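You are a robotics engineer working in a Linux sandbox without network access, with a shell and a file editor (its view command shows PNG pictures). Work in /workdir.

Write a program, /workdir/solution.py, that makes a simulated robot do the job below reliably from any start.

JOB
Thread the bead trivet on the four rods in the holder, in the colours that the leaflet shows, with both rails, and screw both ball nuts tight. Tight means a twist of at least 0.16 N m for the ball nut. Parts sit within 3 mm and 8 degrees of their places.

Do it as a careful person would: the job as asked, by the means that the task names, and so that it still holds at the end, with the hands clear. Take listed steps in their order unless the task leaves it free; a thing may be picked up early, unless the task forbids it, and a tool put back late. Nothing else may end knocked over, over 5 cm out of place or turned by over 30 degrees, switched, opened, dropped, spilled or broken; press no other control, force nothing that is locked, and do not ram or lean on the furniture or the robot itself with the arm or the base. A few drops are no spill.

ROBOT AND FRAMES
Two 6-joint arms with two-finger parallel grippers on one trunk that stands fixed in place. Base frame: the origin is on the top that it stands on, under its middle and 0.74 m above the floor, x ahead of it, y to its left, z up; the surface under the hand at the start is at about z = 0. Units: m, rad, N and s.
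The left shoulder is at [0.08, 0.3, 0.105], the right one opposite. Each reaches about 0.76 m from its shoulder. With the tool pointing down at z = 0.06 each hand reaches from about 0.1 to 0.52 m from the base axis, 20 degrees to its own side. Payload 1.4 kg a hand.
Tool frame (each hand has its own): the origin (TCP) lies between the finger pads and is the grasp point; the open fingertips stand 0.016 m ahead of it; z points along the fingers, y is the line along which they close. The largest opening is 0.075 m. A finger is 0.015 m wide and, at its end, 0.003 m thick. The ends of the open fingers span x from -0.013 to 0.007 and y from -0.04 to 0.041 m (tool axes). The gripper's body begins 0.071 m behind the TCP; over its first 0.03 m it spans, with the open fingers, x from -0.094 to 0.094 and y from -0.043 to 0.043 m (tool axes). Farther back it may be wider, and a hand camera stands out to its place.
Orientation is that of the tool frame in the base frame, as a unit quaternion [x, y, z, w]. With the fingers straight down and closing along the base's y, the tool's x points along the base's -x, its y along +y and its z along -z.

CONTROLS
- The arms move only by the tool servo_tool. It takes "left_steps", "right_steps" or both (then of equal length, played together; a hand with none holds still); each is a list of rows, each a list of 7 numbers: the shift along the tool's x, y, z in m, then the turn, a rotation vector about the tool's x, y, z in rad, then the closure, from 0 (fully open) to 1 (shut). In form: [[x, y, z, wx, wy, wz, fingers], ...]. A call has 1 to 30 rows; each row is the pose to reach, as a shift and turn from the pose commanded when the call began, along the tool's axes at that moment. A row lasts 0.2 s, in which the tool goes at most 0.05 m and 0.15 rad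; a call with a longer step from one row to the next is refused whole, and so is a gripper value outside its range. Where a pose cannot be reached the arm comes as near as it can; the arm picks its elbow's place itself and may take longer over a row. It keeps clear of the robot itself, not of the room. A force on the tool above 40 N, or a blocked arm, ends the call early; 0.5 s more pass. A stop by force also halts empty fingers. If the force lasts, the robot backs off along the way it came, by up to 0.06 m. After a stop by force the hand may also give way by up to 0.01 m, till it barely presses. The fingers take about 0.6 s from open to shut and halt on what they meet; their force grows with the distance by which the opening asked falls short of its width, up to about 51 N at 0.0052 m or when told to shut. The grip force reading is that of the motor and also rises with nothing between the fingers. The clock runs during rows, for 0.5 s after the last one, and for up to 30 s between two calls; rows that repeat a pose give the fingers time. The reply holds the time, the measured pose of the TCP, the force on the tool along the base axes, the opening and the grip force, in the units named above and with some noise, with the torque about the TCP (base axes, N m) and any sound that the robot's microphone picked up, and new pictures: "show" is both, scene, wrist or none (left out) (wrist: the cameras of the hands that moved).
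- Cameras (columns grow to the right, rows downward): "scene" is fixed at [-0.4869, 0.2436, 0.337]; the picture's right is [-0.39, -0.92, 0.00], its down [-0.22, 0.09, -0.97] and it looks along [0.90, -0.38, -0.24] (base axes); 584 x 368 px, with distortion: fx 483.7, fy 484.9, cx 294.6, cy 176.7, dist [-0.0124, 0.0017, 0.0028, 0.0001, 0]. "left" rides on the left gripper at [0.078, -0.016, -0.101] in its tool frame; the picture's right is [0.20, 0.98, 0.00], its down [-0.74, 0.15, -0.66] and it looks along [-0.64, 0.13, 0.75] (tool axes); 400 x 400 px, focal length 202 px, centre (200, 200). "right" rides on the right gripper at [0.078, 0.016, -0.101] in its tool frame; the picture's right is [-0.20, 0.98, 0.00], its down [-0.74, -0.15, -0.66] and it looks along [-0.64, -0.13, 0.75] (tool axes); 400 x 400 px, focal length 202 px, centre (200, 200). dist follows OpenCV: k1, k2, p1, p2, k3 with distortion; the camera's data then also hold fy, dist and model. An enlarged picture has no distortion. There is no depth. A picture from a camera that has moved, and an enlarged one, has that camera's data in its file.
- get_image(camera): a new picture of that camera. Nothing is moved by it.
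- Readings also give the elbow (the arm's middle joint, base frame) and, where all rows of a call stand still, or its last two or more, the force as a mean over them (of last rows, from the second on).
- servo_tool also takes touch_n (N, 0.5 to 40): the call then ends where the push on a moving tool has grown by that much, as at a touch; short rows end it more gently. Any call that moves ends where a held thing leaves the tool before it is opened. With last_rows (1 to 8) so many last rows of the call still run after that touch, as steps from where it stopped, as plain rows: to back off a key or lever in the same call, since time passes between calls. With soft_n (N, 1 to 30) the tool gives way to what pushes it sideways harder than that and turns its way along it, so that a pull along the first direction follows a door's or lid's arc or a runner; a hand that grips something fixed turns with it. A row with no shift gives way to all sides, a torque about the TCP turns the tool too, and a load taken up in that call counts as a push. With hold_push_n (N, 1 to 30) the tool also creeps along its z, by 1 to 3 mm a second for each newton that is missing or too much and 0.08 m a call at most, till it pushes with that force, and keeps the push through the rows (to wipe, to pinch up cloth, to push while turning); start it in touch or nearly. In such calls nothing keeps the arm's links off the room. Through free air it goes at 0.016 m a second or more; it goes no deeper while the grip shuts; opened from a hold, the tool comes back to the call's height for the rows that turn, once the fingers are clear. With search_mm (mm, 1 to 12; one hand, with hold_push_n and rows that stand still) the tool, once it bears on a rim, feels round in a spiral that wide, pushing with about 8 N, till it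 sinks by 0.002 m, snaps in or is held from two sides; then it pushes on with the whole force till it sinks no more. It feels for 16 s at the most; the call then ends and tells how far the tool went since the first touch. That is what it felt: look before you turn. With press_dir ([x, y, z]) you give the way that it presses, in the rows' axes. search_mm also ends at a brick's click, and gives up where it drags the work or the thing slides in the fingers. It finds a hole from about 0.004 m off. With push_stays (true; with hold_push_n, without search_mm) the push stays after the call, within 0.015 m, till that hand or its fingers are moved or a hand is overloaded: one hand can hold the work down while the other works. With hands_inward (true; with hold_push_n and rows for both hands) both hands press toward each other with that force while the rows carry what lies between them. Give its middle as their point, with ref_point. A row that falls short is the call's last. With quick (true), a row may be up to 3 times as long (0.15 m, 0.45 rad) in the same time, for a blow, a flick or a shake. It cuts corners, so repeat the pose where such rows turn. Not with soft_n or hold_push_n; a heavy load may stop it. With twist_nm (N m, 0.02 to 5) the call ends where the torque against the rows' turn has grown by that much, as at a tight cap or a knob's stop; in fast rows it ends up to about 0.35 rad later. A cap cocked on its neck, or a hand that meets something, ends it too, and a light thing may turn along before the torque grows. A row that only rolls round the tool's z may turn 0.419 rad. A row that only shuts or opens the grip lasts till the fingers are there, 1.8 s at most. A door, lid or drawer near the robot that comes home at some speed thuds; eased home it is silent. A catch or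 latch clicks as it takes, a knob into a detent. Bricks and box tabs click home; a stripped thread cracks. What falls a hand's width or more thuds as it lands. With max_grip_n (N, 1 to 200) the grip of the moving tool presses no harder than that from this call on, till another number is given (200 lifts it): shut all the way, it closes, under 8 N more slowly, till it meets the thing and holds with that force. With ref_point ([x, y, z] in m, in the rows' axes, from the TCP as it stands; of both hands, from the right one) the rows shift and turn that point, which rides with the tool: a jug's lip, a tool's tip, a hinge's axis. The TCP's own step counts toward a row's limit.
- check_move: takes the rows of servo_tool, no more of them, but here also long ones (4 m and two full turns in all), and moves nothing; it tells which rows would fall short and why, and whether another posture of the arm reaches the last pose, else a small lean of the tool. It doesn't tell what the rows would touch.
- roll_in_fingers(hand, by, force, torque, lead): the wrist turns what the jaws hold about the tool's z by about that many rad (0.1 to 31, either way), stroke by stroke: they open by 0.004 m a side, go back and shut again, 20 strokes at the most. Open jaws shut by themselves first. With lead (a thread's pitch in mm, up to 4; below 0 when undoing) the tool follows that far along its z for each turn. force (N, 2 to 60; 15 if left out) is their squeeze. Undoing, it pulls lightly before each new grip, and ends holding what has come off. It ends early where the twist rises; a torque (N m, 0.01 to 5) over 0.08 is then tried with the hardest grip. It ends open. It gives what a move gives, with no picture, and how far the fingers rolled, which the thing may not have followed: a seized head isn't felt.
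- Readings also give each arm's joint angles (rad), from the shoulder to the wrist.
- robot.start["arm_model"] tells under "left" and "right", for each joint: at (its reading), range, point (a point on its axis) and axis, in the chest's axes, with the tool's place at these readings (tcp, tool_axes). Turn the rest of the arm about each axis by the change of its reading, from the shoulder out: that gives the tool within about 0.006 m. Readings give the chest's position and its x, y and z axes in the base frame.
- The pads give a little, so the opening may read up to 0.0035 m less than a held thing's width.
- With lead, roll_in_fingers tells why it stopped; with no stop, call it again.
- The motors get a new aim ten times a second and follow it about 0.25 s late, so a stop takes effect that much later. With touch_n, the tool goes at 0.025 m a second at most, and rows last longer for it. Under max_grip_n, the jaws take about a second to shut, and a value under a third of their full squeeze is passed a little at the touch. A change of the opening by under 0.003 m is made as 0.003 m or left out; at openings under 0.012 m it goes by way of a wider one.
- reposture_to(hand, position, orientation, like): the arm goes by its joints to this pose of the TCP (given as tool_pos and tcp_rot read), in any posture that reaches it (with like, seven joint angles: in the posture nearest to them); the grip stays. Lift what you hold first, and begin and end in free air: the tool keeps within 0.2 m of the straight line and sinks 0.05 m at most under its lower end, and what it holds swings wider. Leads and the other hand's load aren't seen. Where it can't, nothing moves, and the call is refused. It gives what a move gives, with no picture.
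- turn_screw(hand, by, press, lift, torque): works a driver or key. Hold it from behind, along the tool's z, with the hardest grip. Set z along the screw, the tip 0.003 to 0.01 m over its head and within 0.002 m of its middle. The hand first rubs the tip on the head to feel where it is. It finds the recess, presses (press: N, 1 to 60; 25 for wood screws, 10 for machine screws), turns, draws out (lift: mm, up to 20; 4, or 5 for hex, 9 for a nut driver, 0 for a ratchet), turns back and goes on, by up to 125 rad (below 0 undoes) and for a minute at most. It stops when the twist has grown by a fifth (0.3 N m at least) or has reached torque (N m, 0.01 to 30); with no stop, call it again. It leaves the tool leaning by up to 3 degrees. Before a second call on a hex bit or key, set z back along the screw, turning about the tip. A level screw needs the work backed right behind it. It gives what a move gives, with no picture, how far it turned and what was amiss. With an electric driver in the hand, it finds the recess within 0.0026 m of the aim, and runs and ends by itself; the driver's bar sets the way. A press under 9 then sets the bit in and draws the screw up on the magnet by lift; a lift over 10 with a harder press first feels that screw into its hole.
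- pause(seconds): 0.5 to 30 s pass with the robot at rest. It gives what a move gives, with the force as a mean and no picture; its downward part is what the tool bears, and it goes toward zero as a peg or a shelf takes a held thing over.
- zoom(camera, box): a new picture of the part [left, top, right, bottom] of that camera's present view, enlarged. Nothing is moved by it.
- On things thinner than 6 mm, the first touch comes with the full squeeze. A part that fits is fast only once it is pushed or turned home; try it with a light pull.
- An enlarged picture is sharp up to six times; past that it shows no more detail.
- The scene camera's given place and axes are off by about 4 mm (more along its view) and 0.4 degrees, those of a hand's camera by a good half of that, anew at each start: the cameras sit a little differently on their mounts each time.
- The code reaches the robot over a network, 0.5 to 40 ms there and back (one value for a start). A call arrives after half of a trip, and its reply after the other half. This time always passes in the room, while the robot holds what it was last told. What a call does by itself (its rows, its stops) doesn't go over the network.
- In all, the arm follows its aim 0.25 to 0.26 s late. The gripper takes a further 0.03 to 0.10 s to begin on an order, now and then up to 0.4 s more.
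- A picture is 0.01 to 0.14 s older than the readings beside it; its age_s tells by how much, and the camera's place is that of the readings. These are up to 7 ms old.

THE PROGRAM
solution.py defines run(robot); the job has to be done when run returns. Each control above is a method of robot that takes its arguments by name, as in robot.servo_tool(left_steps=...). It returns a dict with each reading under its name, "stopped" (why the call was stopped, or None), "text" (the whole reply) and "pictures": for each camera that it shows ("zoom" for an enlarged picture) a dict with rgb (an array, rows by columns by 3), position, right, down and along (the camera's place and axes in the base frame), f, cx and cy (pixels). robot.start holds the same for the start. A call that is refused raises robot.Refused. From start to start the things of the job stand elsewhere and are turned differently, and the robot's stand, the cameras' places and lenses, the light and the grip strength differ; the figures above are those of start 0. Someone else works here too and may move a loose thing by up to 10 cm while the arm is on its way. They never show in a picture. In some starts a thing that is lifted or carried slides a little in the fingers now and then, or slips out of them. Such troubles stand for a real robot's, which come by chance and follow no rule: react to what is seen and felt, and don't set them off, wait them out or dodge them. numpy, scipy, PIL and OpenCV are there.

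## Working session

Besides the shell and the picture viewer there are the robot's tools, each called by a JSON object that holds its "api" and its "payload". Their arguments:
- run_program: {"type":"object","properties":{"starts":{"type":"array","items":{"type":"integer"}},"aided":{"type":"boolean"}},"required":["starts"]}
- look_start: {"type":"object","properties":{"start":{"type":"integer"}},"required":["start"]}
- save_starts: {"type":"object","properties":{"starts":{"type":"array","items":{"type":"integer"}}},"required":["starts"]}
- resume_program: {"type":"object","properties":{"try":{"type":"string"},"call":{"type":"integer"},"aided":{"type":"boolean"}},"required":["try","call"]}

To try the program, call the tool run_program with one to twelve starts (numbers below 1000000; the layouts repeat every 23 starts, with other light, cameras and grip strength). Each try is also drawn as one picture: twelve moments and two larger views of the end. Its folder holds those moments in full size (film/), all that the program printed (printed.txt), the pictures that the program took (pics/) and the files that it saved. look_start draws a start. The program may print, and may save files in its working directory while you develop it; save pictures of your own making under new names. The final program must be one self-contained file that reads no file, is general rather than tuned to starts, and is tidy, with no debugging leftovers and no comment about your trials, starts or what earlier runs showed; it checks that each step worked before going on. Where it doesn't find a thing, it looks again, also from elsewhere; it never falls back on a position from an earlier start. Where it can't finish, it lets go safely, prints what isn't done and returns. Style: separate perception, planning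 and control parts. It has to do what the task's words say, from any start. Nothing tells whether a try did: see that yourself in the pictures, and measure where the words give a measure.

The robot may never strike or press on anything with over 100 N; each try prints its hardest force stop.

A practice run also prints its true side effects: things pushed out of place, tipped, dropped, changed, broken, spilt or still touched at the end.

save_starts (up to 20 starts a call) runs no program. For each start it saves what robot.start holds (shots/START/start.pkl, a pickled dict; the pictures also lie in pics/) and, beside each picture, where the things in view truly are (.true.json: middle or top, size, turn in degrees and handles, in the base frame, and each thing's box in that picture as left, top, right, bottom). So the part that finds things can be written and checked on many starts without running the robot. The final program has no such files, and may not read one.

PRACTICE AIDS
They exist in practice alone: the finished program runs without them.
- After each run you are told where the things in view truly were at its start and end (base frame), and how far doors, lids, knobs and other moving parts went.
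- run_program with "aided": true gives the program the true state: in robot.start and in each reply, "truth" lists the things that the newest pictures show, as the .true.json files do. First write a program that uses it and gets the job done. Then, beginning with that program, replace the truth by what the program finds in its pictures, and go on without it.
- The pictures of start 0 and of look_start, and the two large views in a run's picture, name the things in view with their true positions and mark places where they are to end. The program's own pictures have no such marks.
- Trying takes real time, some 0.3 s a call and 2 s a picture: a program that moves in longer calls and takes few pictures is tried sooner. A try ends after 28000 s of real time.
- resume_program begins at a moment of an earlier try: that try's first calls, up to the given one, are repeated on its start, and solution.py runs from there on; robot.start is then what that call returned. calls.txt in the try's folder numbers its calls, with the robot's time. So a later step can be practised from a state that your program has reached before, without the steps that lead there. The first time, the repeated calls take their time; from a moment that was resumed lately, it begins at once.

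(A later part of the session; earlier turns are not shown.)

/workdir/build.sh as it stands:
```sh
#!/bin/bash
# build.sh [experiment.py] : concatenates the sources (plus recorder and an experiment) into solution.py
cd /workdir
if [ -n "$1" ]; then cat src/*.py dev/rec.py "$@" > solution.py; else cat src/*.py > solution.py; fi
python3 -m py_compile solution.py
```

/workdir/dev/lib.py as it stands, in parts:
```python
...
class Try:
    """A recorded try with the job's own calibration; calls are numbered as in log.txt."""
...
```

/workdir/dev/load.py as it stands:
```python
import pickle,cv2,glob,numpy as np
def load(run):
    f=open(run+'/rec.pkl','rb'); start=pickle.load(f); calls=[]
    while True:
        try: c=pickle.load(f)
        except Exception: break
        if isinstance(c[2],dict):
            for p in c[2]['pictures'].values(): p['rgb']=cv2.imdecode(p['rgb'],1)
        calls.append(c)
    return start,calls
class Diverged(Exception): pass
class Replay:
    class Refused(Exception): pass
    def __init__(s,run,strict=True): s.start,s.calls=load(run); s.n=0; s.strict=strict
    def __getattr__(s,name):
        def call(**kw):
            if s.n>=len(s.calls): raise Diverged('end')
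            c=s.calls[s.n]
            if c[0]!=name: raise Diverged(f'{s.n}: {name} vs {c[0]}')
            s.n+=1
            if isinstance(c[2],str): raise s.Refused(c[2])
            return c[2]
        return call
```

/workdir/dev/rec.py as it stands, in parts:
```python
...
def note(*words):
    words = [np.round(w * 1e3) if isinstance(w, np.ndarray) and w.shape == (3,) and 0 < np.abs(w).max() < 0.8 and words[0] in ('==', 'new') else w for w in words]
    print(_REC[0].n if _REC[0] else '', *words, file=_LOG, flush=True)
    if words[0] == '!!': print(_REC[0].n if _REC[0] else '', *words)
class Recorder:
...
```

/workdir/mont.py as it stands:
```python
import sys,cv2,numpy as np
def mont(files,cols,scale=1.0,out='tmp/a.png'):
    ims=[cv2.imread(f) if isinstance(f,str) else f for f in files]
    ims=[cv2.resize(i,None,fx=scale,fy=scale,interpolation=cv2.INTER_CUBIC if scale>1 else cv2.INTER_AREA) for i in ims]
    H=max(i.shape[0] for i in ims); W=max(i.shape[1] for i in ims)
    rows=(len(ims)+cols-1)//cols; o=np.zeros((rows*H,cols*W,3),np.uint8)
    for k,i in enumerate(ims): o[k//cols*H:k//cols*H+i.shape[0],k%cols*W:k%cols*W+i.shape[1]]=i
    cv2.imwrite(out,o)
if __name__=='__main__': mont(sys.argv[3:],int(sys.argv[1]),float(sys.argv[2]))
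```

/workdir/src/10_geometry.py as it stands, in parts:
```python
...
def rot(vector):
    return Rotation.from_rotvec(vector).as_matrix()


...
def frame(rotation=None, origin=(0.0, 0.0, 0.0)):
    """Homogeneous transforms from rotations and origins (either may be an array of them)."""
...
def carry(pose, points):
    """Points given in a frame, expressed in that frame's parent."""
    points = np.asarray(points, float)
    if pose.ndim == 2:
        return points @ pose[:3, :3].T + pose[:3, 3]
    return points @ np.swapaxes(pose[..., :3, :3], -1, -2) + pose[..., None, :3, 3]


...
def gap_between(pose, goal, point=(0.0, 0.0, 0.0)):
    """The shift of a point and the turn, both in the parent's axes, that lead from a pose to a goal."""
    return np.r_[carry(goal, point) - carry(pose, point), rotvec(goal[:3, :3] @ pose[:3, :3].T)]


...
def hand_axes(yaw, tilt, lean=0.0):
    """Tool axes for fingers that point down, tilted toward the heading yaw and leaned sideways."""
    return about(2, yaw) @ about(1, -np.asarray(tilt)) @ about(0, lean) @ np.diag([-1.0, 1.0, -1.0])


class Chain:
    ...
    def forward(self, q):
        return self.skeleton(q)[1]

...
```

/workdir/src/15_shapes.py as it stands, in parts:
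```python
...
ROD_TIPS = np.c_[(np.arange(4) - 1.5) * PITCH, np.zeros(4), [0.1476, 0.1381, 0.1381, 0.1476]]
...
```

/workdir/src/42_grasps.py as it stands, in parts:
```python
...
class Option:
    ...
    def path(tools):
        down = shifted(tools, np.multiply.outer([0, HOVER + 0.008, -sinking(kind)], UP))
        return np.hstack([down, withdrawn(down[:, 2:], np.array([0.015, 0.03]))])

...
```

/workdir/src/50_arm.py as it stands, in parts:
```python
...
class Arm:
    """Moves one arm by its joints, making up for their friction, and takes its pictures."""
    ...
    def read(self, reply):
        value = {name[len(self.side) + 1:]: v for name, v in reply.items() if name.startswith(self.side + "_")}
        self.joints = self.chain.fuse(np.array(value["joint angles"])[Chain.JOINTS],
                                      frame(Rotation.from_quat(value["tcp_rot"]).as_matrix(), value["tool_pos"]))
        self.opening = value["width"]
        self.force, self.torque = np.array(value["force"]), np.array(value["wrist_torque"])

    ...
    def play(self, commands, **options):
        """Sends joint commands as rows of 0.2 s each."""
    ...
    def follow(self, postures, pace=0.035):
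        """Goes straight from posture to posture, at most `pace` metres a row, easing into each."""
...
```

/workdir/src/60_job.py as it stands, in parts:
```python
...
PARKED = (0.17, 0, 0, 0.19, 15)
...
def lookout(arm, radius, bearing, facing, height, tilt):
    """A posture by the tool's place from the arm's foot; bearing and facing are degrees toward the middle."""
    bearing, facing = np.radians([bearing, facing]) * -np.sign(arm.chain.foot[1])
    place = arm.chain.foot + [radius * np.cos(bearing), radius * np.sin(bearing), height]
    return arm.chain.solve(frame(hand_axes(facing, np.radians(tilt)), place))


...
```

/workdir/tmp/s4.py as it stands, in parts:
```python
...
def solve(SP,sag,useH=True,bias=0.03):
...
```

```bash
cd /workdir; cat >> dev/lib.py <<'EOF'
def commands(T,side,first=None):
    """call -> (commanded joints per row, joints reached)"""
    job=T.job(min(T.calls)); arm=job.arms[side=='right']; out={}; P=arm.chain.forward(arm.command)
    for i,(n,kw,r) in T.calls.items():
        if not isinstance(r,dict): continue
        if n=='reposture_to' and kw['hand']==side: P=frame(Rotation.from_quat(kw['orientation']).as_matrix(),kw['position'])
        if n=='servo_tool' and side+'_steps' in kw:
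            rows=np.array(kw[side+'_steps']); Ps=P@frame(rot(rows[:,3:6]),rows[:,:3]); P=Ps[-1]; arm.read(r); out[i]=(arm.chain.solve(Ps),arm.joints)
    return out
EOF
cat > tmp/t2.py <<'EOF'
import sys; sys.path.insert(0,'dev')
from lib import *
T=Try('runs/013_start0')
np.set_printoptions(precision=0,suppress=True,linewidth=170)
C=commands(T,'left')
for i,(c,q) in C.items():
    if len(c)in(8,9) and (220<i<235 or 322<i<353 or 412<i<446): print(i,'goal',(c[-1]-[0.9,.5,1,1,1.6,.1])*1e3,'ahead',(c[-2]-c[-1])*1e3,'back',(c[0]-c[-1])*1e3,'trail',(c[-2]-q)*1e3,'err',(q-c[-1])*1e3)
C=commands(T,'right')
for i,(c,q) in C.items():
    if len(c)in(8,9) and (107<i<132 or 478<i<500): print(i,'goal',(c[-1])*1e3,'ahead',(c[-2]-c[-1])*1e3,'trail',(c[-2]-q)*1e3,'err',(q-c[-1])*1e3)
print(T.calls[327][2]['text'])
EOF
python3 tmp/t2.py
```

```text
222 goal [ -17.  128. -136.   66. -174. -320.] ahead [ 4. 25. -5. 19. 11. 12.] back [  -6.   63. -153.   71.   -2.  -11.] trail [ 7. 14.  6.  5. 14. 13.] err [ -4.  11. -11.  13.  -3.  -1.]
223 goal [ -17.  128. -136.   66. -174. -320.] ahead [ 6. 17.  4.  8. 13. 13.] back [-17. -25. -28. -30. -29. -27.] trail [ 4. 17.  1. 17. 11.  8.] err [ 2. -1.  3. -9.  3.  6.]
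224 goal [ -17.  128. -136.   66. -174. -320.] ahead [ 5. 17.  2. 13. 12. 10.] back [-17. -25. -28. -30. -29. -27.] trail [ 3. 18.  0. 20. 10. 12.] err [ 2. -1.  2. -7.  2. -2.]
225 goal [ -17.  128. -136.   66. -174. -320.] ahead [ 4. 17.  1. 16. 11. 11.] back [-17. -25. -28. -30. -29. -27.] trail [ 7. 18. -9. 22. 15. 13.] err [-3. -0. 10. -6. -4. -2.]
226 goal [ -17.  128. -136.   66. -174. -320.] ahead [ 6. 17. -4. 19. 13. 12.] back [-17. -25. -28. -30. -29. -27.] trail [ 11.  18. -11.  19.  14.  15.] err [-5. -1.  7.  1. -1. -3.]
229 goal [ -20.  126. -133.   65. -176. -321.] ahead [ 8. 18. -5. 19. 14. 13.] back [-17. -25. -28. -30. -29. -27.] trail [  9.  22. -10.  20.  13.   8.] err [-0. -4.  5. -1.  0.  5.]
230 goal [ -20.  126. -133.   65. -176. -321.] ahead [ 9. 21. -5. 20. 13.  9.] back [-17. -25. -28. -30. -29. -27.] trail [ 8. 12. 10.  7. 15. 11.] err [  0.   9. -15.  12.  -2.  -2.]
325 goal [ 27.  51. -41.  48.  19.  22.] ahead [10. 19.  9. 12. 15. 11.] back [  20.   74. -183.   83.   14.   10.] trail [12. 21.  7. 13. 14. 13.] err [-2. -2.  1. -1.  0. -1.]
326 goal [ 27.  51. -41.  48.  19.  22.] ahead [12. 21.  7. 13. 15. 12.] back [-17. -28. -39. -34. -28. -27.] trail [13. -5. 29. -4. 16. 15.] err [ -1.  26. -22.  17.  -1.  -3.]
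327 goal [ 27.  51. -41.  48.  19.  22.] ahead [12.  8. 18.  4. 15. 14.] back [-17. -28. -39. -34. -28. -27.] trail [ 8. -4. 14.  9.  8. 13.] err [ 4. 12.  5. -5.  8.  1.]
328 goal [ 27.  51. -41.  48.  19.  22.] ahead [10.  2. 16.  7. 11. 14.] back [-17. -28. -39. -34. -28. -27.] trail [11. 10. -3. 15. 15. 15.] err [-1. -9. 19. -9. -4. -2.]
329 goal [ 27.  51. -41.  48.  19.  22.] ahead [10.  6.  7. 11. 13. 14.] back [-17. -28. -39. -34. -28. -27.] trail [ 9. 14.  3. 20. 14. 13.] err [ 1. -8.  3. -9. -1.  2.]
332 goal [ 23.  51. -39.  46.  19.  19.] ahead [10. 10.  5. 16. 14. 14.] back [-17. -28. -39. -34. -28. -27.] trail [10. 18. -8. 16. 12. 13.] err [ 0. -8. 13. -1.  2.  0.]
333 goal [ 23.  51. -39.  46.  19.  19.] ahead [10. 16. -5. 16. 12. 13.] back [-17. -28. -39. -34. -28. -27.] trail [11. 28. -9. 21. 15. 15.] err [ -1. -11.   4.  -5.  -2.  -2.]
334 goal [ 23.  51. -39.  46.  19.  19.] ahead [10. 22. -5. 19. 13. 14.] back [-17. -28. -39. -34. -28. -27.] trail [ 8. 23.  5. 17. 12. 12.] err [  2.  -1. -10.   2.   1.   2.]
335 goal [ 23.  51. -39.  46.  19.  19.] ahead [ 9. 23. -0. 18. 13. 13.] back [-17. -28. -39. -34. -28. -27.] trail [14. 23.  8. 17. 16. 16.] err [-5. -1. -8.  1. -3. -3.]
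336 goal [ 23.  51. -39.  46.  19.  19.] ahead [12. 23.  4. 18. 14. 15.] back [-17. -28. -39. -34. -28. -27.] trail [13. 17. 16.  5. 18. 16.] err [ -1.   6. -12.  13.  -3.  -1.]
339 goal [ 26.  37. -18.  27.  28.  20.] ahead [12. 20. 10. 11. 16. 15.] back [-17. -28. -39. -34. -28. -27.] trail [12. 13.  1. 15. 15. 14.] err [ 0.  7.  9. -4.  1.  2.]
340 goal [ 26.  37. -18.  27.  28.  20.] ahead [12. 15.  3. 14. 15. 14.] back [-17. -28. -39. -34. -28. -27.] trail [13. 23. -3. 16. 19. 14.] err [-1. -8.  6. -2. -4.  0.]
341 goal [ 26.  37. -18.  27.  28.  20.] ahead [12. 19. -0. 15. 17. 14.] back [-17. -28. -39. -34. -28. -27.] trail [ 8. 20.  5. 12. 11. 13.] err [ 5. -1. -5.  3.  6.  1.]
342 goal [ 26.  37. -18.  27.  28.  20.] ahead [10. 19.  2. 14. 14. 13.] back [-17. -28. -39. -34. -28. -27.] trail [11. 19. -2. 14. 17. 16.] err [-1.  0.  4. -0. -3. -3.]
343 goal [ 26.  37. -18.  27.  28.  20.] ahead [11. 19. -0. 14. 15. 15.] back [-17. -28. -39. -34. -28. -27.] trail [10. 23. -8. 22. 13.  8.] err [ 1. -4.  8. -8.  2.  6.]
346 goal [ 26.  40. -22.  30.  26.  19.] ahead [10. 21. -4. 18. 14. 11.] back [-17. -28. -39. -34. -28. -27.] trail [13. 10. 23.  9. 17. 15.] err [ -3.  11. -27.   9.  -3.  -4.]
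347 goal [ 26.  40. -22.  30.  26.  19.] ahead [12. 13. 18. 11. 17. 15.] back [-17. -28. -39. -34. -28. -27.] trail [12.  1. 19. 10. 16. 15.] err [ 0. 11. -1.  1.  1. -0.]
350 goal [ 26.  99. -23.  31.  27.  19.] ahead [0. 0. 0. 0. 0. 0.] back [  0. -35.   0.  -0.   0.   0.] trail [-0. 26. -9.  4.  0. -0.] err [  0. -26.   9.  -4.  -0.   0.]
415 goal [28. 27. -2. 16. 29. 19.] ahead [ 3.  7.  3. 14.  8.  6.] back [-17. -28. -36. -34. -28. -27.] trail [11. -3. 13. 12. 16. 14.] err [ -8.  10. -10.   3.  -8.  -7.]
416 goal [28. 27. -2. 16. 29. 19.] ahead [10. -1. 11. 12. 14. 12.] back [-17. -28. -36. -34. -28. -27.] trail [  7. -10.   5.   8.  11.  12.] err [3. 9. 6. 4. 3. 0.]
417 goal [28. 27. -2. 16. 29. 19.] ahead [ 8. -5.  8. 10. 13. 12.] back [-17. -28. -36. -34. -28. -27.] trail [  6. -11.  40. -10.  11.  11.] err [  2.   6. -32.  20.   1.   1.]
418 goal [28. 27. -2. 16. 29. 19.] ahead [ 7. -5. 24.  0. 12. 11.] back [-17. -28. -36. -34. -28. -27.] trail [ 9.  1.  1. 17. 13. 13.] err [ -2.  -6.  23. -17.  -1.  -2.]
419 goal [28. 27. -2. 16. 29. 19.] ahead [ 8. -2. 12.  9. 13. 12.] back [-17. -28. -36. -34. -28. -27.] trail [ 8.  5. 18.  9. 14. 10.] err [ 1. -6. -6. -0. -2.  2.]
422 goal [29. 29. -1. 16. 31. 17.] ahead [ 8.  1. 15.  9. 13. 11.] back [-17. -28. -36. -34. -28. -27.] trail [10.  9. 13.  8. 17. 13.] err [-2. -7.  2.  0. -3. -2.]
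423 goal [29. 29. -1. 16. 31. 17.] ahead [10.  7. 14.  8. 16. 13.] back [-17. -28. -36. -34. -28. -27.] trail [12. 14. -0. 11. 15. 15.] err [-2. -7. 14. -2.  1. -2.]
424 goal [29. 29. -1. 16. 31. 17.] ahead [11. 11.  7. 10. 15. 14.] back [-17. -28. -36. -34. -28. -27.] trail [ 9. 19. -2. 14. 13. 13.] err [ 2. -8.  8. -4.  3.  1.]
425 goal [29. 29. -1. 16. 31. 17.] ahead [10. 15.  2. 12. 14. 13.] back [-17. -28. -36. -34. -28. -27.] trail [ 3. 18.  3. 13. 10.  5.] err [ 7. -4. -1. -2.  4.  8.]
426 goal [29. 29. -1. 16. 31. 17.] ahead [ 6. 17.  3. 12. 12.  9.] back [-17. -28. -36. -34. -28. -27.] trail [ 6. 21. -9. 15. 13.  8.] err [ 1. -5. 12. -2. -1.  1.]
429 goal [30. 28. -2. 16. 33. 17.] ahead [ 6. 19. -3. 14. 13.  9.] back [-17. -28. -36. -34. -28. -27.] trail [ 6. 25. -2. 18. 11.  8.] err [ 0. -6. -1. -5.  1.  0.]
430 goal [30. 28. -2. 16. 33. 17.] ahead [ 6. 23. -2. 17. 12.  8.] back [-17. -28. -36. -34. -28. -27.] trail [ 8. 19.  1. 17. 15. 11.] err [-2.  5. -3.  1. -3. -2.]
431 goal [30. 28. -2. 16. 33. 17.] ahead [ 7. 21. -0. 17. 13. 10.] back [-17. -28. -36. -34. -28. -27.] trail [ 6. 16.  7. 14. 12. 10.] err [ 1.  5. -7.  4.  1. -1.]
432 goal [30. 28. -2. 16. 33. 17.] ahead [ 6. 19.  3. 15. 13. 10.] back [-17. -28. -36. -34. -28. -27.] trail [ 8. 14.  8.  9. 14. 14.] err [-2.  5. -5.  6. -1. -4.]
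433 goal [30. 28. -2. 16. 33. 17.] ahead [ 7. 16.  5. 12. 13. 12.] back [-17. -28. -36. -34. -28. -27.] trail [ 10.  33. -24.  24.  16.  12.] err [ -3. -17.  29. -12.  -3.   0.]
436 goal [31. 28. -1. 16. 33. 17.] ahead [ 9. 25. -5. 18. 15. 12.] back [-17. -28. -36. -34. -28. -27.] trail [11. 14. -4. 17. 14. 16.] err [-2. 11. -1.  2.  1. -4.]
437 goal [31. 28. -1. 16. 33. 17.] ahead [11. 16. -4. 17. 14. 15.] back [-17. -28. -36. -34. -28. -27.] trail [ 8.  6. -9. 21. 13. 13.] err [ 3. 10.  5. -4.  1.  2.]
438 goal [31. 28. -1. 16. 33. 17.] ahead [ 9. 11. -5. 19. 14. 14.] back [-17. -28. -36. -34. -28. -27.] trail [ 9. 15. -1. 21. 12. 12.] err [ 0. -5. -4. -2.  2.  2.]
439 goal [31. 28. -1. 16. 33. 17.] ahead [ 9. 13. -3. 20. 13. 13.] back [-17. -28. -36. -34. -28. -27.] trail [12. 19. -4. 22. 18. 17.] err [-3. -6.  1. -2. -5. -4.]
440 goal [31. 28. -1. 16. 33. 17.] ahead [11. 16. -4. 21. 15. 15.] back [-17. -28. -36. -34. -28. -27.] trail [  8.  22. -14.  19.  11.  10.] err [ 3. -6. 10.  2.  4.  5.]
109 goal [  577.   224.  1377.  1271.  1245. -1008.] ahead [ 4. 22.  5. 13. 12. 11.] trail [10. 19.  8.  7. 13. 15.] err [-6.  3. -3.  6. -2. -4.]
110 goal [  577.   224.  1377.  1271.  1245. -1008.] ahead [ 9. 20.  7.  8. 13. 14.] trail [ 7. 14. 16.  8. 10. 11.] err [ 2.  5. -8.  0.  3.  4.]
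111 goal [  577.   224.  1377.  1271.  1245. -1008.] ahead [ 8. 17. 11.  8. 11. 12.] trail [ 6. 18. 12. 11. 10.  9.] err [ 1. -1. -1. -3.  1.  3.]
112 goal [  577.   224.  1377.  1271.  1245. -1008.] ahead [ 7. 18. 12. 10. 11. 11.] trail [ 9. 15. 15.  6. 15. 16.] err [-2.  3. -3.  4. -4. -5.]
115 goal [  573.   225.  1376.  1272.  1244. -1010.] ahead [ 8. 16. 14.  8. 13. 13.] trail [ 1. 18. 10. 14.  8.  6.] err [ 6. -2.  4. -6.  5.  7.]
116 goal [  573.   225.  1376.  1272.  1244. -1010.] ahead [ 3. 18. 11. 13.  9.  8.] trail [ 6. 20.  6. 11. 12.  8.] err [-3. -2.  5.  1. -3. -1.]
117 goal [  573.   225.  1376.  1272.  1244. -1010.] ahead [ 4. 19.  8. 12. 11.  8.] trail [ 6. 19.  7. 11. 12.  9.] err [-2.  0.  1.  2. -2. -1.]
118 goal [  573.   225.  1376.  1272.  1244. -1010.] ahead [ 5. 19.  8. 11. 11.  8.] trail [12. 21.  4. 15. 11. 12.] err [-7. -2.  3. -4.  0. -4.]
119 goal [  573.   225.  1376.  1272.  1244. -1010.] ahead [ 9. 20.  6. 13. 11. 10.] trail [11. 21.  5. 10. 11. 19.] err [-2. -1.  1.  3.  0. -9.]
122 goal [  574.   224.  1377.  1272.  1243. -1010.] ahead [10. 20.  6. 12. 11. 14.] trail [ 8. 11. 13.  8. 13. 11.] err [ 2.  9. -8.  3. -2.  3.]
123 goal [  574.   224.  1377.  1272.  1243. -1010.] ahead [ 9. 13. 12.  9. 13. 12.] trail [10. 17. 15.  5. 12. 13.] err [-1. -4. -4.  4.  1. -1.]
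124 goal [  574.   224.  1377.  1272.  1243. -1010.] ahead [ 9. 15. 14.  7. 12. 13.] trail [ 7. 11. 20.  7.  9. 12.] err [ 2.  4. -7.  0.  3.  0.]
125 goal [  574.   224.  1377.  1272.  1243. -1010.] ahead [ 8. 13. 17.  7. 11. 12.] trail [ 4. 21.  6. 12. 10.  4.] err [ 4. -8. 11. -5.  1.  8.]
126 goal [  574.   224.  1377.  1272.  1243. -1010.] ahead [ 6. 17. 11. 10. 10.  8.] trail [ 2. 13. 14. 11. 10.  7.] err [ 4.  4. -3. -1.  0.  1.]
129 goal [  573.   225.  1376.  1272.  1242. -1012.] ahead [ 4. 15. 13. 10. 10.  8.] trail [ 6. 18.  4. 19. 12.  7.] err [-1. -3.  8. -8. -1.  0.]
480 goal [ 510.  191. 1411. 1125. 1703.  451.] ahead [10. 16.  6. 17. 15.  9.] trail [12. 18. 13.  9. 14. 17.] err [-2. -2. -7.  7.  1. -8.]
481 goal [ 510.  191. 1411. 1125. 1703.  451.] ahead [11. 18. 11. 11. 15. 15.] trail [11. 14. 20.  8. 12. 12.] err [ 1.  4. -8.  2.  3.  3.]
482 goal [ 510.  191. 1411. 1125. 1703.  451.] ahead [11. 16. 15. 10. 13. 13.] trail [18. 20.  4. 18. 19. 23.] err [ -7.  -4.  11.  -8.  -6. -10.]
483 goal [ 510.  191. 1411. 1125. 1703.  451.] ahead [13. 18. 10. 14. 16. 18.] trail [20. 17.  8. 19. 18. 24.] err [-7.  1.  2. -5. -2. -6.]
484 goal [ 510.  191. 1411. 1125. 1703.  451.] ahead [12. 18.  9. 16. 17. 21.] trail [15. 14. 10. 12. 17. 16.] err [-2.  4. -1.  4.  1.  4.]
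487 goal [ 511.  193. 1407. 1129. 1702.  449.] ahead [12. 16. 10. 14. 17. 19.] trail [14. 17.  8. 17. 16. 16.] err [-2. -1.  1. -3.  1.  3.]
488 goal [ 511.  193. 1407. 1129. 1702.  449.] ahead [12. 17.  9. 17. 16. 17.] trail [16. 18.  0. 23. 20. 20.] err [-3. -1.  9. -6. -4. -3.]
489 goal [ 511.  193. 1407. 1129. 1702.  449.] ahead [12. 17.  4. 20. 18. 18.] trail [12. 13. 11. 11. 13. 17.] err [ 0.  4. -7.  9.  5.  1.]
490 goal [ 511.  193. 1407. 1129. 1702.  449.] ahead [12. 15.  8. 15. 15. 18.] trail [16. 13. 10. 15. 16. 17.] err [-3.  2. -2.  1. -0.  1.]
491 goal [ 511.  193. 1407. 1129. 1702.  449.] ahead [12. 14.  9. 15. 15. 17.] trail [14. 18. -8. 23. 16. 15.] err [-2. -3. 17. -8. -1.  2.]
494 goal [ 511.  192. 1410. 1127. 1702.  448.] ahead [13. 16.  0. 19. 16. 16.] trail [ 8. 19. -0. 18. 12. 10.] err [ 5. -4.  1.  0.  4.  7.]
495 goal [ 511.  192. 1410. 1127. 1702.  448.] ahead [ 9. 19. -0. 19. 13. 11.] trail [ 8. 13.  6. 16. 12.  8.] err [ 0.  6. -7.  2.  0.  3.]
496 goal [ 511.  192. 1410. 1127. 1702.  448.] ahead [ 8. 16.  3. 18. 13. 10.] trail [ 7. 19.  1. 18. 10. 11.] err [ 1. -3.  2. -1.  3. -2.]
t: 476.1
left_tool_pos: [0.3592, -0.0959, 0.1735]
left_tcp_rot: [0.37, 0.885, -0.119, 0.258]
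left_force: [0.2, -0.8, 0.3]
left_wrist_torque: [0.01, 0.0, -0.01]
left_width: 0.0175
left_grip_force: 24.9
left_joint angles: [0.932, 0.564, 0.0, 0.963, 1.042, 1.627, 0.122]
left_elbow: [0.156, 0.1709, 0.328]
right_tool_pos: [0.2278, -0.3027, 0.1872]
right_tcp_rot: [-0.001, 0.992, 0.001, 0.13]
right_force: [0.4, -0.4, 1.3]
right_wrist_torque: [0.01, -0.03, 0.0]
right_width: 0.0323
right_grip_force: 0.1
right_joint angles: [-0.017, -0.424, 0.0, 1.892, 1.415, 1.564, -0.019]
right_elbow: [-0.0292, -0.2979, 0.346]
left joints allow a turn about the tool's z of: [2.269, -1.92]
chest position: [0.0, -0.0001, 0.105]
chest axes: [[1.0, 0.0, 0.0], [0.0, 1.0, 0.0], [0.0, 0.0, 1.0]]
```

```bash
cd /workdir; cat exp/f2.py; cat runs/012_start2/printed.txt | tail -32 | cut -c1-200
```

```text
def run(robot):
    robot=Recorder(robot); t=_time.time()
    import os
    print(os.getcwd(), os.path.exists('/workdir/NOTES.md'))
    job=Job(robot); job.survey(); H=job.scene.holder; print(H[:3,3],_time.time()-t)
    for arm in job.arms[::-1]:
        arm.open_to(0.025,False)
        opts=[o for o in rod_options(job.space(arm),H,'pink',[0]) if o.grip is grips('pink')[5 if arm.side=='right' else 7]]
        yaws=np.array([heading(o.tool[:3,2]) for o in opts]); print(arm.side,np.degrees(np.sort(yaws)).round())
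        best=min(opts,key=lambda o:o.cost)
        opts.sort(key=lambda o:wrap(heading(o.tool[:3,2])-heading(best.tool[:3,2])))
        for o in [opts[0],opts[len(opts)//2],opts[-1]]:
            job.travel(arm,arm.calibration.joints(shifted(o.tool,UP*HOVER))); print('view',robot.n)
            arm.look()
            for p,f in (([-.05,0,.012],3.5),([.05,0,.012],3.5),([-.025,0,.13],3.5),([.025,0,.13],3.5)):
                arm.zoom_on(carry(H,p),f)
        if arm.side=='right':
            q=arm.calibration.joints(shifted(best.tool,UP*HOVER)); job.travel(arm,q)
            rng=np.random.default_rng(1); pinch=np.array([0,0,.01])
            for name,back,shares in (('fast',.02,[1,1,1,0,0,0]),('ramp',.025,[1,1,1,.6,.3,.1,0,0,0]),('short',.012,[1,1,1,0,0,0,0])):
                print(name,robot.n)
                for k in range(7):
                    goal=q+rng.normal(0,.002,6)
                    F=Arm.FRICTION*[1,1.1,.45,.6,.8,.8]
                    arm.play([goal+F-s*(back+2*F) for s in shares])
                    print(((arm.joints-goal)*1e3).round(1),(gap_between(arm.chain.forward(goal),arm.chain.forward(arm.joints),pinch)[:3]*1e3).round(2))
                    if name=='ramp': arm.look(); arm.zoom_on(carry(H,[0,0,.12]),2.5)
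            print('stroke')
            for k in range(6):
                before=arm.joints; arm.play([arm.command+np.eye(6)[1]*(-1)*.0]*1); 
                arm.play([arm.command+np.eye(6)[1]*.004]*3); print(((arm.joints-before)*1e3).round(1))
                if k==3: break
        for part in [p for p in job.scene.loose if p.kind in('nut','rail')]:
            os_=table_options(job.space(arm,[part]),part,[g for g in grips(part.kind) if g.square][3:])
            if not os_: continue
            o=min(os_,key=lambda o:o.cost)
            if o.cost>2: continue
            arm.open_to(.06,False)
            job.travel(arm,arm.calibration.joints(withdrawn(o.tool,STANDOFF))); print(part.kind,robot.n,part.place)
            arm.look(); arm.zoom_on(part.place+middle_of(part.kind),6 if part.kind=='nut' else 2.2)
            if part.kind=='rail': arm.zoom_on(part.place+middle_of(part.kind),6)
    print(_time.time()-t)
ramp 68
[-3.5  7.9 -6.3  2.2  0.1 -3.4] [ 1.73 -0.56 -0.85]
[ 0.2  1.5  0.  -6.4 -0.  -2. ] [ 1.49  0.85 -0.31]
[-1.3  6.  -3.4 -0.2 -1.  -1.4] [ 1.11  0.29 -0.96]
[-3.3  4.8  2.  -4.8 -1.8 -2.1] [ 1.42 -0.2  -1.92]
[ 0.2  3.9 -3.6 -3.3  0.9 -3. ] [ 1.69  0.71 -0.14]
[-4.4  7.7 -7.6 -0.9 -4.3 -3.7] [ 2.39  0.37 -0.33]
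[-3.9  3.2 -2.5 -3.6 -3.1 -5.5] [ 1.94 -0.03 -0.23]
short 89
[-2.9  8.4 -4.6  1.7 -0.5 -2.2] [ 1.37 -0.35 -1.44]
[-0.1  0.5  4.1  0.6  1.   0.3] [-0.72 -0.63 -1.26]
[-1.7  1.5  1.1 -4.2 -0.8 -1. ] [ 1.06  0.07 -0.64]
[-3.7  7.1 -2.7 -2.5 -1.8 -3.7] [ 1.95 -0.13 -1.46]
[-6.1  9.3 -5.6  3.2 -1.5 -3.5] [ 1.77 -1.2  -1.49]
[-4.1  5.5 -2.9 -1.3 -1.4 -2.7] [ 1.71 -0.44 -0.9 ]
[-4.1 10.  -8.6  2.5  0.1 -4. ] [ 2.28 -0.47 -0.86]
stroke
[ 1.2 -0.1  7.1 -0.2  0.8  1.2]
[ 0.5  4.6  4.4  1.4 -0.9  2.5]
[ 0.3 -0.3  0.8 -0.8 -0.1  0.2]
[ 0.1  6.4 -0.8  1.2  0.5 -0.2]
rail 105 [ 0.1602 -0.1093  0.    ]
nut 109 [ 0.427  -0.1151  0.    ]
nut 112 [ 0.4298 -0.2492  0.    ]
left [-89. -79. -69. -59. -49. -39. -29.]
view 116
view 122
view 128
rail 134 [0.4944 0.2401 0.    ]
rail 138 [ 0.1602 -0.1093  0.    ]
nut 142 [ 0.427  -0.1151  0.    ]
185.0670359134674
```

```bash
cd /workdir; cat > exp/g1.py <<'EOF'


def run(robot):
    robot=Recorder(robot)
    arm=Arm(robot,'right'); arm.follow([lookout(arm,*PARKED)])
    q=np.array([0.0,0.55,0.97,1.04,1.62,0.12]); arm.follow([q]); F=arm.FRICTION
    def show(tag,goal):
        note(tag,(arm.joints-goal)*1e3,gap_between(arm.chain.forward(goal),arm.chain.forward(arm.joints))*1e3,arm.force)
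    back,ahead=q-[0.012,0.016,0.016,0.02,0.016,0.016]-F[1],q+F[0]
    for k in range(12): arm.play([back]*3+[.25*back+.75*ahead]+[ahead]*3+[q]); show('same',q)
    for k in range(12): arm.play([back]*3+[.25*back+.75*ahead]+[ahead]*3); show('norelax',q)
    for k in range(10): arm.play([back]*3+list(np.linspace(back,ahead,8))+[ahead]*6); show('slow',q)
    for k in range(8): arm.play([back]*3); arm.play([ahead]*3); show('two',q)
    def rep(c):
        pose=arm.chain.forward(c); arm.command=c
        arm.read(robot.reposture_to(hand='right',position=pose[:3,3].tolist(),orientation=Rotation.from_matrix(pose[:3,:3]).as_quat().tolist()))
    for k in range(10): arm.play([back]*3); rep(ahead); show('rep',q)
    for k in range(8): rep(back); rep(ahead); show('reprep',q)
    for k in range(8): arm.play([ahead]*3); show('stay',q)
    for k in range(8): arm.play([back]*3+[.25*back+.75*ahead]+[ahead]*3,touch_n=30); show('touch',q)
EOF
./build.sh exp/g1.py
```

```text
(no output)
```

{"api": "run_program", "payload": {"starts": [0]}}

```text
start 0: the program ran to its end; ended at 203 s after 105 calls; force stops 0; side effects: none; picture: runs/014_start0/film.png
truly, at the start (base frame, m): trivet bead middle [0.469, -0.375, 0.015], turned -65.0 degrees; trivet bead middle [0.095, 0.062, 0.015], turned -48.0 degrees; trivet bead middle [0.207, 0.017, 0.015], turned -48.0 degrees; trivet bead middle [0.422, -0.278, 0.015], turned -65.0 degrees; trivet bead middle [0.136, 0.098, 0.015], turned -48.0 degrees; trivet bead middle [0.06, 0.102, 0.015], turned -48.0 degrees; trivet bead middle [0.167, -0.019, 0.015], turned -48.0 degrees; trivet bead middle [0.397, -0.35, 0.015], turned -65.0 degrees; trivet rail middle [0.317, 0.261, 0.007], turned 167.0 degrees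; trivet bead middle [0.492, -0.424, 0.015], turned -65.0 degrees; trivet bead middle [0.131, 0.022, 0.015], turned -48.0 degrees; trivet bead middle [0.1, 0.138, 0.015], turned -48.0 degrees; trivet bead middle [0.445, -0.327, 0.015], turned -65.0 degrees; trivet bead middle [0.443, -0.447, 0.015], turned -65.0 degrees; trivet bead middle [0.373, -0.301, 0.015], turned -65.0 degrees; trivet bead middle [0.42, -0.399, 0.015], turned -65.0 degrees
truly, at the end (base frame, m): trivet bead middle [0.469, -0.375, 0.015], turned -65.0 degrees; trivet bead middle [0.095, 0.062, 0.015], turned -48.0 degrees; trivet bead middle [0.207, 0.017, 0.015], turned -48.0 degrees; trivet bead middle [0.422, -0.278, 0.015], turned -65.0 degrees; trivet bead middle [0.136, 0.098, 0.015], turned -48.0 degrees; trivet bead middle [0.06, 0.102, 0.015], turned -48.0 degrees; trivet bead middle [0.167, -0.019, 0.015], turned -48.0 degrees; trivet bead middle [0.397, -0.35, 0.015], turned -65.0 degrees; trivet rail middle [0.317, 0.261, 0.007], turned 167.0 degrees; trivet bead middle [0.492, -0.424, 0.015], turned -65.0 degrees; trivet bead middle [0.131, 0.022, 0.015], turned -48.0 degrees; trivet bead middle [0.1, 0.138, 0.015], turned -48.0 degrees; trivet bead middle [0.445, -0.327, 0.015], turned -65.0 degrees; trivet bead middle [0.443, -0.447, 0.015], turned -65.0 degrees; trivet bead middle [0.373, -0.301, 0.015], turned -65.0 degrees; trivet bead middle [0.42, -0.399, 0.015], turned -65.0 degrees
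```

```bash
cd /workdir; cat runs/014_start0/log.txt | cut -c1-140; sed -n '1,200p' runs/014_start0/calls.txt | awk 'NR%8==0' | tr '\n' ';'
```

```text
4 same [-3.4 -3.9  7.  -2.  -3.4 -3.3] [-0.9 -1.3 -0.3  1.   1.2  1.2] [-1.3  0.6 -1. ]
5 same [-4.7  1.  -2.7  8.8 -2.2 -6. ] [-1.6 -2.2 -0.4 -1.4  7.4  1.5] [1.2 0.1 0.1]
6 same [ -3.3   0.3 -12.7   6.5  -4.1  -3. ] [ 0.4 -1.1  3.5  1.7 -5.7  1.5] [-2.2 -0.4 -1.7]
7 same [-4.8 -6.6  7.5  2.3 -1.8 -4.1] [-2.2 -2.2  0.4 -0.7  3.4 -0.4] [-1.7 -0.2 -2. ]
8 same [ 2.5 -1.9 -6.5  5.5  1.4 -1. ] [-0.4  1.   2.6 -1.7 -2.9  2.6] [-1.1 -1.   0.7]
9 same [ 2.1 -5.5  6.   0.4 -2.2 -0.6] [-1.4  1.4  0.5  1.5  0.9  3.9] [-1.5  0.  -1.7]
10 same [ -3.2  -7.7  27.2 -13.   -4.   -6.1] [-1.9 -1.2 -4.3 -0.   6.8  4. ] [-2.4 -0.4 -1. ]
11 same [ 2.7  1.6 -3.   5.1  0.6 -0.9] [-0.6  1.2 -0.2 -1.   3.8  3. ] [-0.3 -0.7 -0.3]
12 same [-4.9 -4.8  9.4 -3.9 -3.9 -4.9] [-1.  -2.  -0.6  0.6  1.   1.3] [-1.8 -0.7 -0.7]
13 same [-2.6 -5.2 14.3 -8.9 -3.1 -1. ] [-0.6 -0.8 -1.5  2.   0.2 -0.1] [-1.5 -0.4 -1.3]
14 same [ -1.   10.9 -13.4  12.1  -0.2  -1.4] [ 0.1 -0.5 -1.8 -0.6  9.7  0.3] [1.  0.1 0.7]
15 same [ -0.3 -13.7   7.8  -1.5  -3.3  -0.7] [-1.9  0.4  4.   2.4 -7.3  2.2] [-2.4 -0.4 -1.9]
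16 norelax [ 1.5 -7.3 12.6 -5.5 -0.2 -1.2] [-1.2  0.7 -0.2 -0.5 -0.2  2.7] [-0.2 -0.4  0. ]
17 norelax [-2.6 -0.8  6.7 -0.1  0.4 -4.4] [-1.1 -1.5 -1.8 -2.7  5.9  0.8] [-2.4  0.3  0.5]
18 norelax [ 0.1  2.   2.2  4.5 -1.7 -0.2] [-1.2  0.3 -2.2  1.3  8.8  1.2] [-0.8 -0.6 -0.4]
19 norelax [ 1.1 -2.2  8.6 -3.3 -0.1  0.1] [-0.7  0.5 -1.5  0.1  3.1  1. ] [ 0.4 -0.2  0.8]
20 norelax [-2.1 -2.   2.1 -0.4 -1.7 -0.8] [-0.4 -0.8  0.3  1.  -0.3 -0.5] [-0.4 -1.1  1.3]
21 norelax [  2.   -2.4  13.1 -10.2   0.    0.5] [ 0.1  1.  -2.3  0.2  0.4  1.6] [-0.4  0.   0.5]
22 norelax [2.7 3.3 0.2 2.  3.6 2.3] [-0.2  0.9 -1.8 -1.7  5.4 -1.2] [-1.6 -0.6 -0.2]
23 norelax [ 1.5  1.1 -8.5  5.3 -0.1 -0.7] [ 0.2  0.7  1.8 -0.3 -2.   2.2] [-0.4  0.2 -1. ]
24 norelax [-0.9  5.1 -6.8 -0.4 -3.8 -0.9] [ 1.5  0.2 -0.1  2.7 -2.1  2. ] [ 0.6 -0.3  1. ]
25 norelax [  0.6   5.8   5.2 -11.5   1.   -0.9] [ 2.2  0.1 -3.4 -1.3 -0.4  0.8] [ 0.6 -1.1  0.9]
26 norelax [-2.3 -1.7  7.6 -1.3 -2.  -1.8] [-1.  -0.9 -1.6  0.7  4.7  0.3] [-0.1  0.4  0.4]
27 norelax [  3.2 -14.7  27.8  -9.1   2.7   0.8] [-3.3  1.2 -1.5 -1.8  3.9  1.1] [-1.2 -1.1  0.6]
28 slow [-1.4  2.3 18.5  2.  -2.5 -1.2] [-3.2 -0.3 -7.5  1.5 22.9  1. ] [-2.  -1.3 -0.7]
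29 slow [-1.2  1.6  7.1  9.2 -3.7 -3.1] [-3.1 -0.1 -4.   1.5 18.1  3.4] [-2.   0.1 -0.1]
30 slow [ 0.1  2.2 -1.5  1.1  1.2  0.4] [ 0.1 -0.1 -0.6 -0.7  1.7 -0.9] [-0.1 -0.7  1.1]
31 slow [-1.8 -0.4 16.3  0.4 -1.3 -0.7] [-2.7 -0.7 -5.3  0.7 16.4 -0.5] [-1.9 -0.3 -0.8]
32 slow [ 0.1 -4.1 10.5  1.4  1.7 -1.3] [-2.2 -0.3 -1.7 -2.1  8.   0.2] [-0.4  0.2 -0.5]
33 slow [-2.3  2.6  9.1  3.1  1.5  0.2] [-1.9 -1.4 -4.6 -1.1 14.8 -3.4] [-2.   0.1 -0.1]
34 slow [-1.8  0.8 -1.3  0.  -3.9 -1.3] [ 0.2 -0.3  0.1  2.5 -0.5  1.4] [ 0.3 -0.4  1.2]
35 slow [-1.1  1.   5.1 -2.6  0.6 -1.5] [-0.1 -0.7 -2.  -1.3  3.6 -0.1] [-0.4 -0.7  0. ]
36 slow [ 0.1  4.9  0.1  3.6 -1.8 -0.7] [-0.5  0.3 -2.7  1.1  8.7  1.6] [-0.7  0.   1.1]
37 slow [-3.9  2.7 12.2 -4.4 -3.6 -3.4] [-0.7 -1.5 -5.   1.2 10.7  0.9] [0.  0.6 0.3]
39 two [-4.1 11.8 -6.9 14.4 -0.  -5. ] [-1.4 -2.3 -4.7 -2.6 19.6  0. ] [-2.5 -0.8 -0.3]
41 two [ 0.   4.3 -3.5  2.   0.9 -1.1] [ 0.4 -0.2 -1.1 -1.4  2.9  0.4] [-0.3 -0.2  0.8]
43 two [-1.7 -3.4 27.5 -6.7 -2.4 -1.4] [-3.  -0.5 -7.   1.3 17.5  0.8] [-1.1 -0.3  0.3]
45 two [-3.8 -3.1  6.1 -1.5 -2.3 -3.5] [-0.8 -1.6 -0.4 -0.   1.7  0.4] [-0.6 -0.8  1.1]
47 two [ 2.5 -1.6 11.  -1.4  1.2  0.6] [-1.5  1.1 -2.8 -0.7  7.9  1.4] [0.6 0.9 0.8]
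49 two [ 1.  -1.1 -6.8 10.8  1.4 -0.2] [-1.5  0.2  1.8 -1.3  2.9  0.4] [-0.6 -0.4  0.8]
51 two [ 3.9  3.3 -8.1 13.9 -0.2  0.5] [-1.7  2.  -0.1  0.4  9.1  3.6] [-1.6 -0.4  0.6]
53 two [  1.1  12.8 -18.9  11.7  -1.8  -1.2] [ 1.2  0.8 -0.8  0.8  5.6  3.1] [-0.6 -0.4  1.4]
55 rep [  0.4  -8.8   9.3 -13.8   1.1  -3.1] [  1.   -0.1   2.4  -2.6 -13.1   2.4] [-0.1  0.5  0.6]
57 rep [ -0.7   3.4 -10.6   3.3  -2.2  -4. ] [ 1.1 -0.2  1.6 -0.4 -3.7  3.9] [-0.6  0.5  1. ]
59 rep [-3.2 -3.9 -4.8 -2.2 -6.1 -3.7] [  0.9  -0.8   3.7   3.  -10.8   3.2] [-0.4 -0.2  1.2]
61 rep [-1.9 -2.3  5.2 -9.3 -3.9 -2.4] [ 1.1 -0.4  0.2  1.9 -6.2  2.2] [0.8 0.1 1. ]
63 rep [-1.2 -2.3 -3.3 -3.4 -1.9 -3.4] [ 1.1 -0.4  2.6 -0.3 -9.   2.7] [-1.  -1.1  0.7]
65 rep [-0.2 -8.2  0.8 -6.4 -1.6 -4.1] [  0.7  -0.    4.3  -0.9 -13.7   4. ] [0.  0.3 0.2]
67 rep [-1.  -5.8  9.5 -9.1 -1.  -2.6] [ 0.1 -0.5  0.4 -0.6 -5.2  1.6] [ 0.  -0.4  0.3]
69 rep [-1.2 -2.4 -5.3 -2.  -0.5 -1.5] [ 1.1 -0.6  3.1 -0.4 -9.7  0.3] [-1.4  0.8  0.1]
71 rep [-3.1  3.4  0.2 -4.9 -4.9 -7.1] [ 1.3 -1.  -1.2  0.2 -0.9  5.6] [ 0.2 -0.5  0.5]
73 rep [-0.2  3.9 -6.8  3.8 -1.7 -6. ] [ 0.4 -0.1  0.1 -1.9  1.1  5.7] [-0.7 -0.2  0.2]
75 reprep [-2.6 -4.1 -4.9 -5.4 -4.1 -4.8] [  1.6  -0.8   4.1   0.7 -14.1   3.6] [0.  0.8 0. ]
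77 reprep [-1.2 -4.4  6.8 -9.2 -2.  -3.4] [ 0.7 -0.4  0.7 -0.2 -6.6  2.7] [0.1 0.1 0.3]
79 reprep [-0.3 -5.8 -2.7 -7.9 -0.1 -2.1] [  1.7  -0.2   4.4  -1.1 -16.3   1.6] [-0.8  0.   0.7]
81 reprep [ 0.2  0.1 -7.5 -1.7 -0.2 -0.8] [ 1.5  0.1  2.7 -0.3 -9.1  1. ] [-1.8 -1.1 -0.2]
83 reprep [ -1.7  -3.2  10.6 -12.2  -2.   -2.6] [ 0.9 -0.6 -0.9  0.2 -4.7  1.5] [-0.2 -0.1  0.5]
85 reprep [-0.5 -2.6  3.7 -3.7 -0.7 -3.1] [ 0.1 -0.3  0.3 -1.1 -2.5  2.4] [-0.3  0.1  0.4]
87 reprep [-0.6 -2.2 -1.9 -3.6 -0.5 -3.2] [ 0.9 -0.4  2.  -1.4 -7.5  2.4] [-1.1  0.   0.3]
89 reprep [-0.2 -2.   7.4 -8.6 -1.8 -3.9] [ 0.6  0.  -0.7 -0.6 -3.   4.1] [-0.3 -0.2 -0.7]
90 stay [ 0.6 -2.   8.4 -5.6 -1.8 -2.5] [-0.2  0.5 -1.4  0.1  0.9  3.7] [-0.3 -0.4  1. ]
91 stay [ 0.7 -1.9  8.7 -5.5 -1.8 -2.4] [-0.2  0.6 -1.5  0.2  1.5  3.8] [-0.6 -0.1  0.1]
92 stay [ 0.8 -1.8  8.8 -5.5 -1.7 -1.5] [-0.2  0.6 -1.6  0.6  1.6  2.9] [-0.3 -0.2  1.2]
93 stay [ 0.7 -1.5  9.  -5.  -1.7 -1.4] [-0.4  0.6 -1.8  0.7  2.5  2.9] [ 0.  -0.4 -0.1]
94 stay [ 1.1 -1.3  9.2 -5.1 -1.7 -1.3] [-0.4  0.8 -2.   0.8  2.9  3.1] [-0.4  0.5  0.4]
95 stay [ 1.3 -1.   9.4 -5.2 -1.4 -1.2] [-0.3  0.8 -2.2  0.5  3.3  3.1] [ 0.1 -0.1  1.1]
96 stay [ 1.5 -1.2 10.2 -5.5 -1.4 -1.1] [-0.4  0.9 -2.4  0.5  3.6  3.2] [-0.4  0.   0.4]
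97 stay [ 1.5 -0.7 10.2 -5.2 -1.4 -1.1] [-0.5  0.9 -2.6  0.6  4.3  3.2] [0.6 0.1 0.3]
98 touch [-3.6 -1.7  9.1 -0.1 -3.8 -5.3] [-1.5 -1.4 -2.2  0.3  7.5  2.9] [-0.8  0.1  0.1]
99 touch [-3.4 -9.3 27.  -8.7 -2.8 -5.2] [-2.9 -1.5 -3.9 -0.5  9.2  2.4] [ 0.8 -0.4  1.2]
100 touch [  2.5 -15.   14.5  -7.   -2.8   0.2] [-1.7  1.7  2.9  2.5 -7.5  3.9] [-0.3  0.   0. ]
101 touch [-2.7  3.2  3.3  9.8 -1.9  1.6] [-2.5 -1.  -3.5  2.5 16.2 -3. ] [-1.8  0.1 -1.1]
102 touch [-0.2  0.2 13.1 -3.4  0.4  1.4] [-1.2 -0.1 -4.2  0.4  9.9 -1.6] [ 1.5 -0.9  0.7]
103 touch [-1.  -1.7  7.8  7.8  0.3 -1.4] [-3.1 -0.6 -2.5 -1.  13.9  0. ] [-3.  -0.5 -1. ]
104 touch [ 5.7 -1.7  2.3  4.4  6.4  3.5] [-1.4  1.9 -0.3 -3.4  4.7 -0.7] [-0.4 -0.4 -0.5]
105 touch [-4.  -0.3 18.1 -8.7 -3.6 -3.5] [-0.9 -1.5 -5.1  1.1  9.3  0.9] [-0.2  0.5  1.3]
8 17.5 s servo_tool;16 34.3 s servo_tool;24 51.4 s servo_tool;32 78.4 s servo_tool;40 103.0 s servo_tool;48 113.5 s servo_tool;56 123.5 s servo_tool;64 131.8 s servo_tool;72 140.1 s servo_tool;80 146.1 s reposture_to;88 152.1 s reposture_to;96 160.7 s servo_tool;104 198.1 s servo_tool;
```

```bash
cd /workdir; cat > tmp/t3.py <<'EOF'
import sys; sys.path.insert(0,'dev')
from lib import *
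T=Try('runs/013_start0'); job=T.job(267)
c=job.arms[1].chain; print(c.limits, c.foot)
for z in (.15,.16,.17):
    print(z,[ (r,round(float(np.degrees(c.solve(frame(hand_axes(0,0),c.foot+[r,0,z]))[3]-c.limits[3,1])),1)) for r in np.arange(.15,.56,.05).round(2)])
for a in job.arms: print(a.calibration.values, [np.linalg.norm((carry(job.scene.holder,t)-a.chain.foot)[:2]) for t in ROD_TIPS[[0,3]]])
for k in T.cks: print(k,[ (a.friction*1e3).round().astype(int).tolist() for a in T.job(k).arms][1])
EOF
python3 tmp/t3.py
```

```text
[[-2.5831  3.0194]
 [-1.5359  2.0595]
 [ 0.0349  3.0543]
 [-1.5359  1.5359]
 [ 0.0349  3.1067]
 [-2.0595  2.0595]] [ 0.06   -0.3001  0.    ]
0.15 [(np.float64(0.15), -4.4), (np.float64(0.2), -6.6), (np.float64(0.25), -6.7), (np.float64(0.3), -4.5), (np.float64(0.35), 0.6), (np.float64(0.4), 13.8), (np.float64(0.45), nan), (np.float64(0.5), nan), (np.float64(0.55), nan)]
0.16 [(np.float64(0.15), -2.2), (np.float64(0.2), -4.4), (np.float64(0.25), -4.4), (np.float64(0.3), -2.1), (np.float64(0.35), 3.4), (np.float64(0.4), nan), (np.float64(0.45), nan), (np.float64(0.5), nan), (np.float64(0.55), nan)]
0.17 [(np.float64(0.15), 0.0), (np.float64(0.2), -2.1), (np.float64(0.25), -2.1), (np.float64(0.3), 0.3), (np.float64(0.35), 6.2), (np.float64(0.4), nan), (np.float64(0.45), nan), (np.float64(0.5), nan), (np.float64(0.55), nan)]
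[ 0.0264 -0.0099 -0.0028  0.0428  0.0164  0.0285  0.0028  0.0058 -0.0015  0.0009  0.0007 -0.0001 -0.0017  0.0069 -0.0015] [np.float64(0.5383537966253075), np.float64(0.45962713096945984)]
[ 0.0203  0.0137 -0.0054  0.0674  0.0128 -0.0305 -0.0092 -0.0003  0.0001  0.0004 -0.0003 -0.0002  0.0017 -0.0069  0.0014] [np.float64(0.3681592178129674), np.float64(0.3524770860179652)]
42 [[7, 15, 14, 9, 11, 14], [7, 14, 20, 10, 10, 9]]
67 [[12, 18, 7, 12, 18, 17], [8, 14, 23, 10, 8, 8]]
94 [[4, 18, 8, 11, 10, 9], [7, 14, 25, 9, 8, 10]]
137 [[5, 18, 6, 17, 12, 7], [6, 14, 24, 9, 9, 12]]
173 [[6, 17, 9, 10, 10, 9], [6, 16, 21, 7, 9, 12]]
205 [[10, 20, 3, 18, 15, 14], [5, 16, 19, 7, 9, 12]]
238 [[10, 20, 7, 13, 15, 14], [6, 12, 19, 7, 10, 12]]
265 [[12, 14, 14, 9, 15, 19], [7, 12, 20, 8, 11, 13]]
293 [[9, 17, 7, 13, 14, 12], [6, 14, 21, 8, 12, 13]]
463 [[9, 17, 5, 14, 14, 12], [3, 12, 21, 8, 11, 8]]
504 [[8, 17, 2, 18, 11, 10], [3, 12, 21, 9, 10, 7]]
528 [[9, 18, 1, 18, 15, 11], [3, 12, 22, 9, 11, 7]]
```

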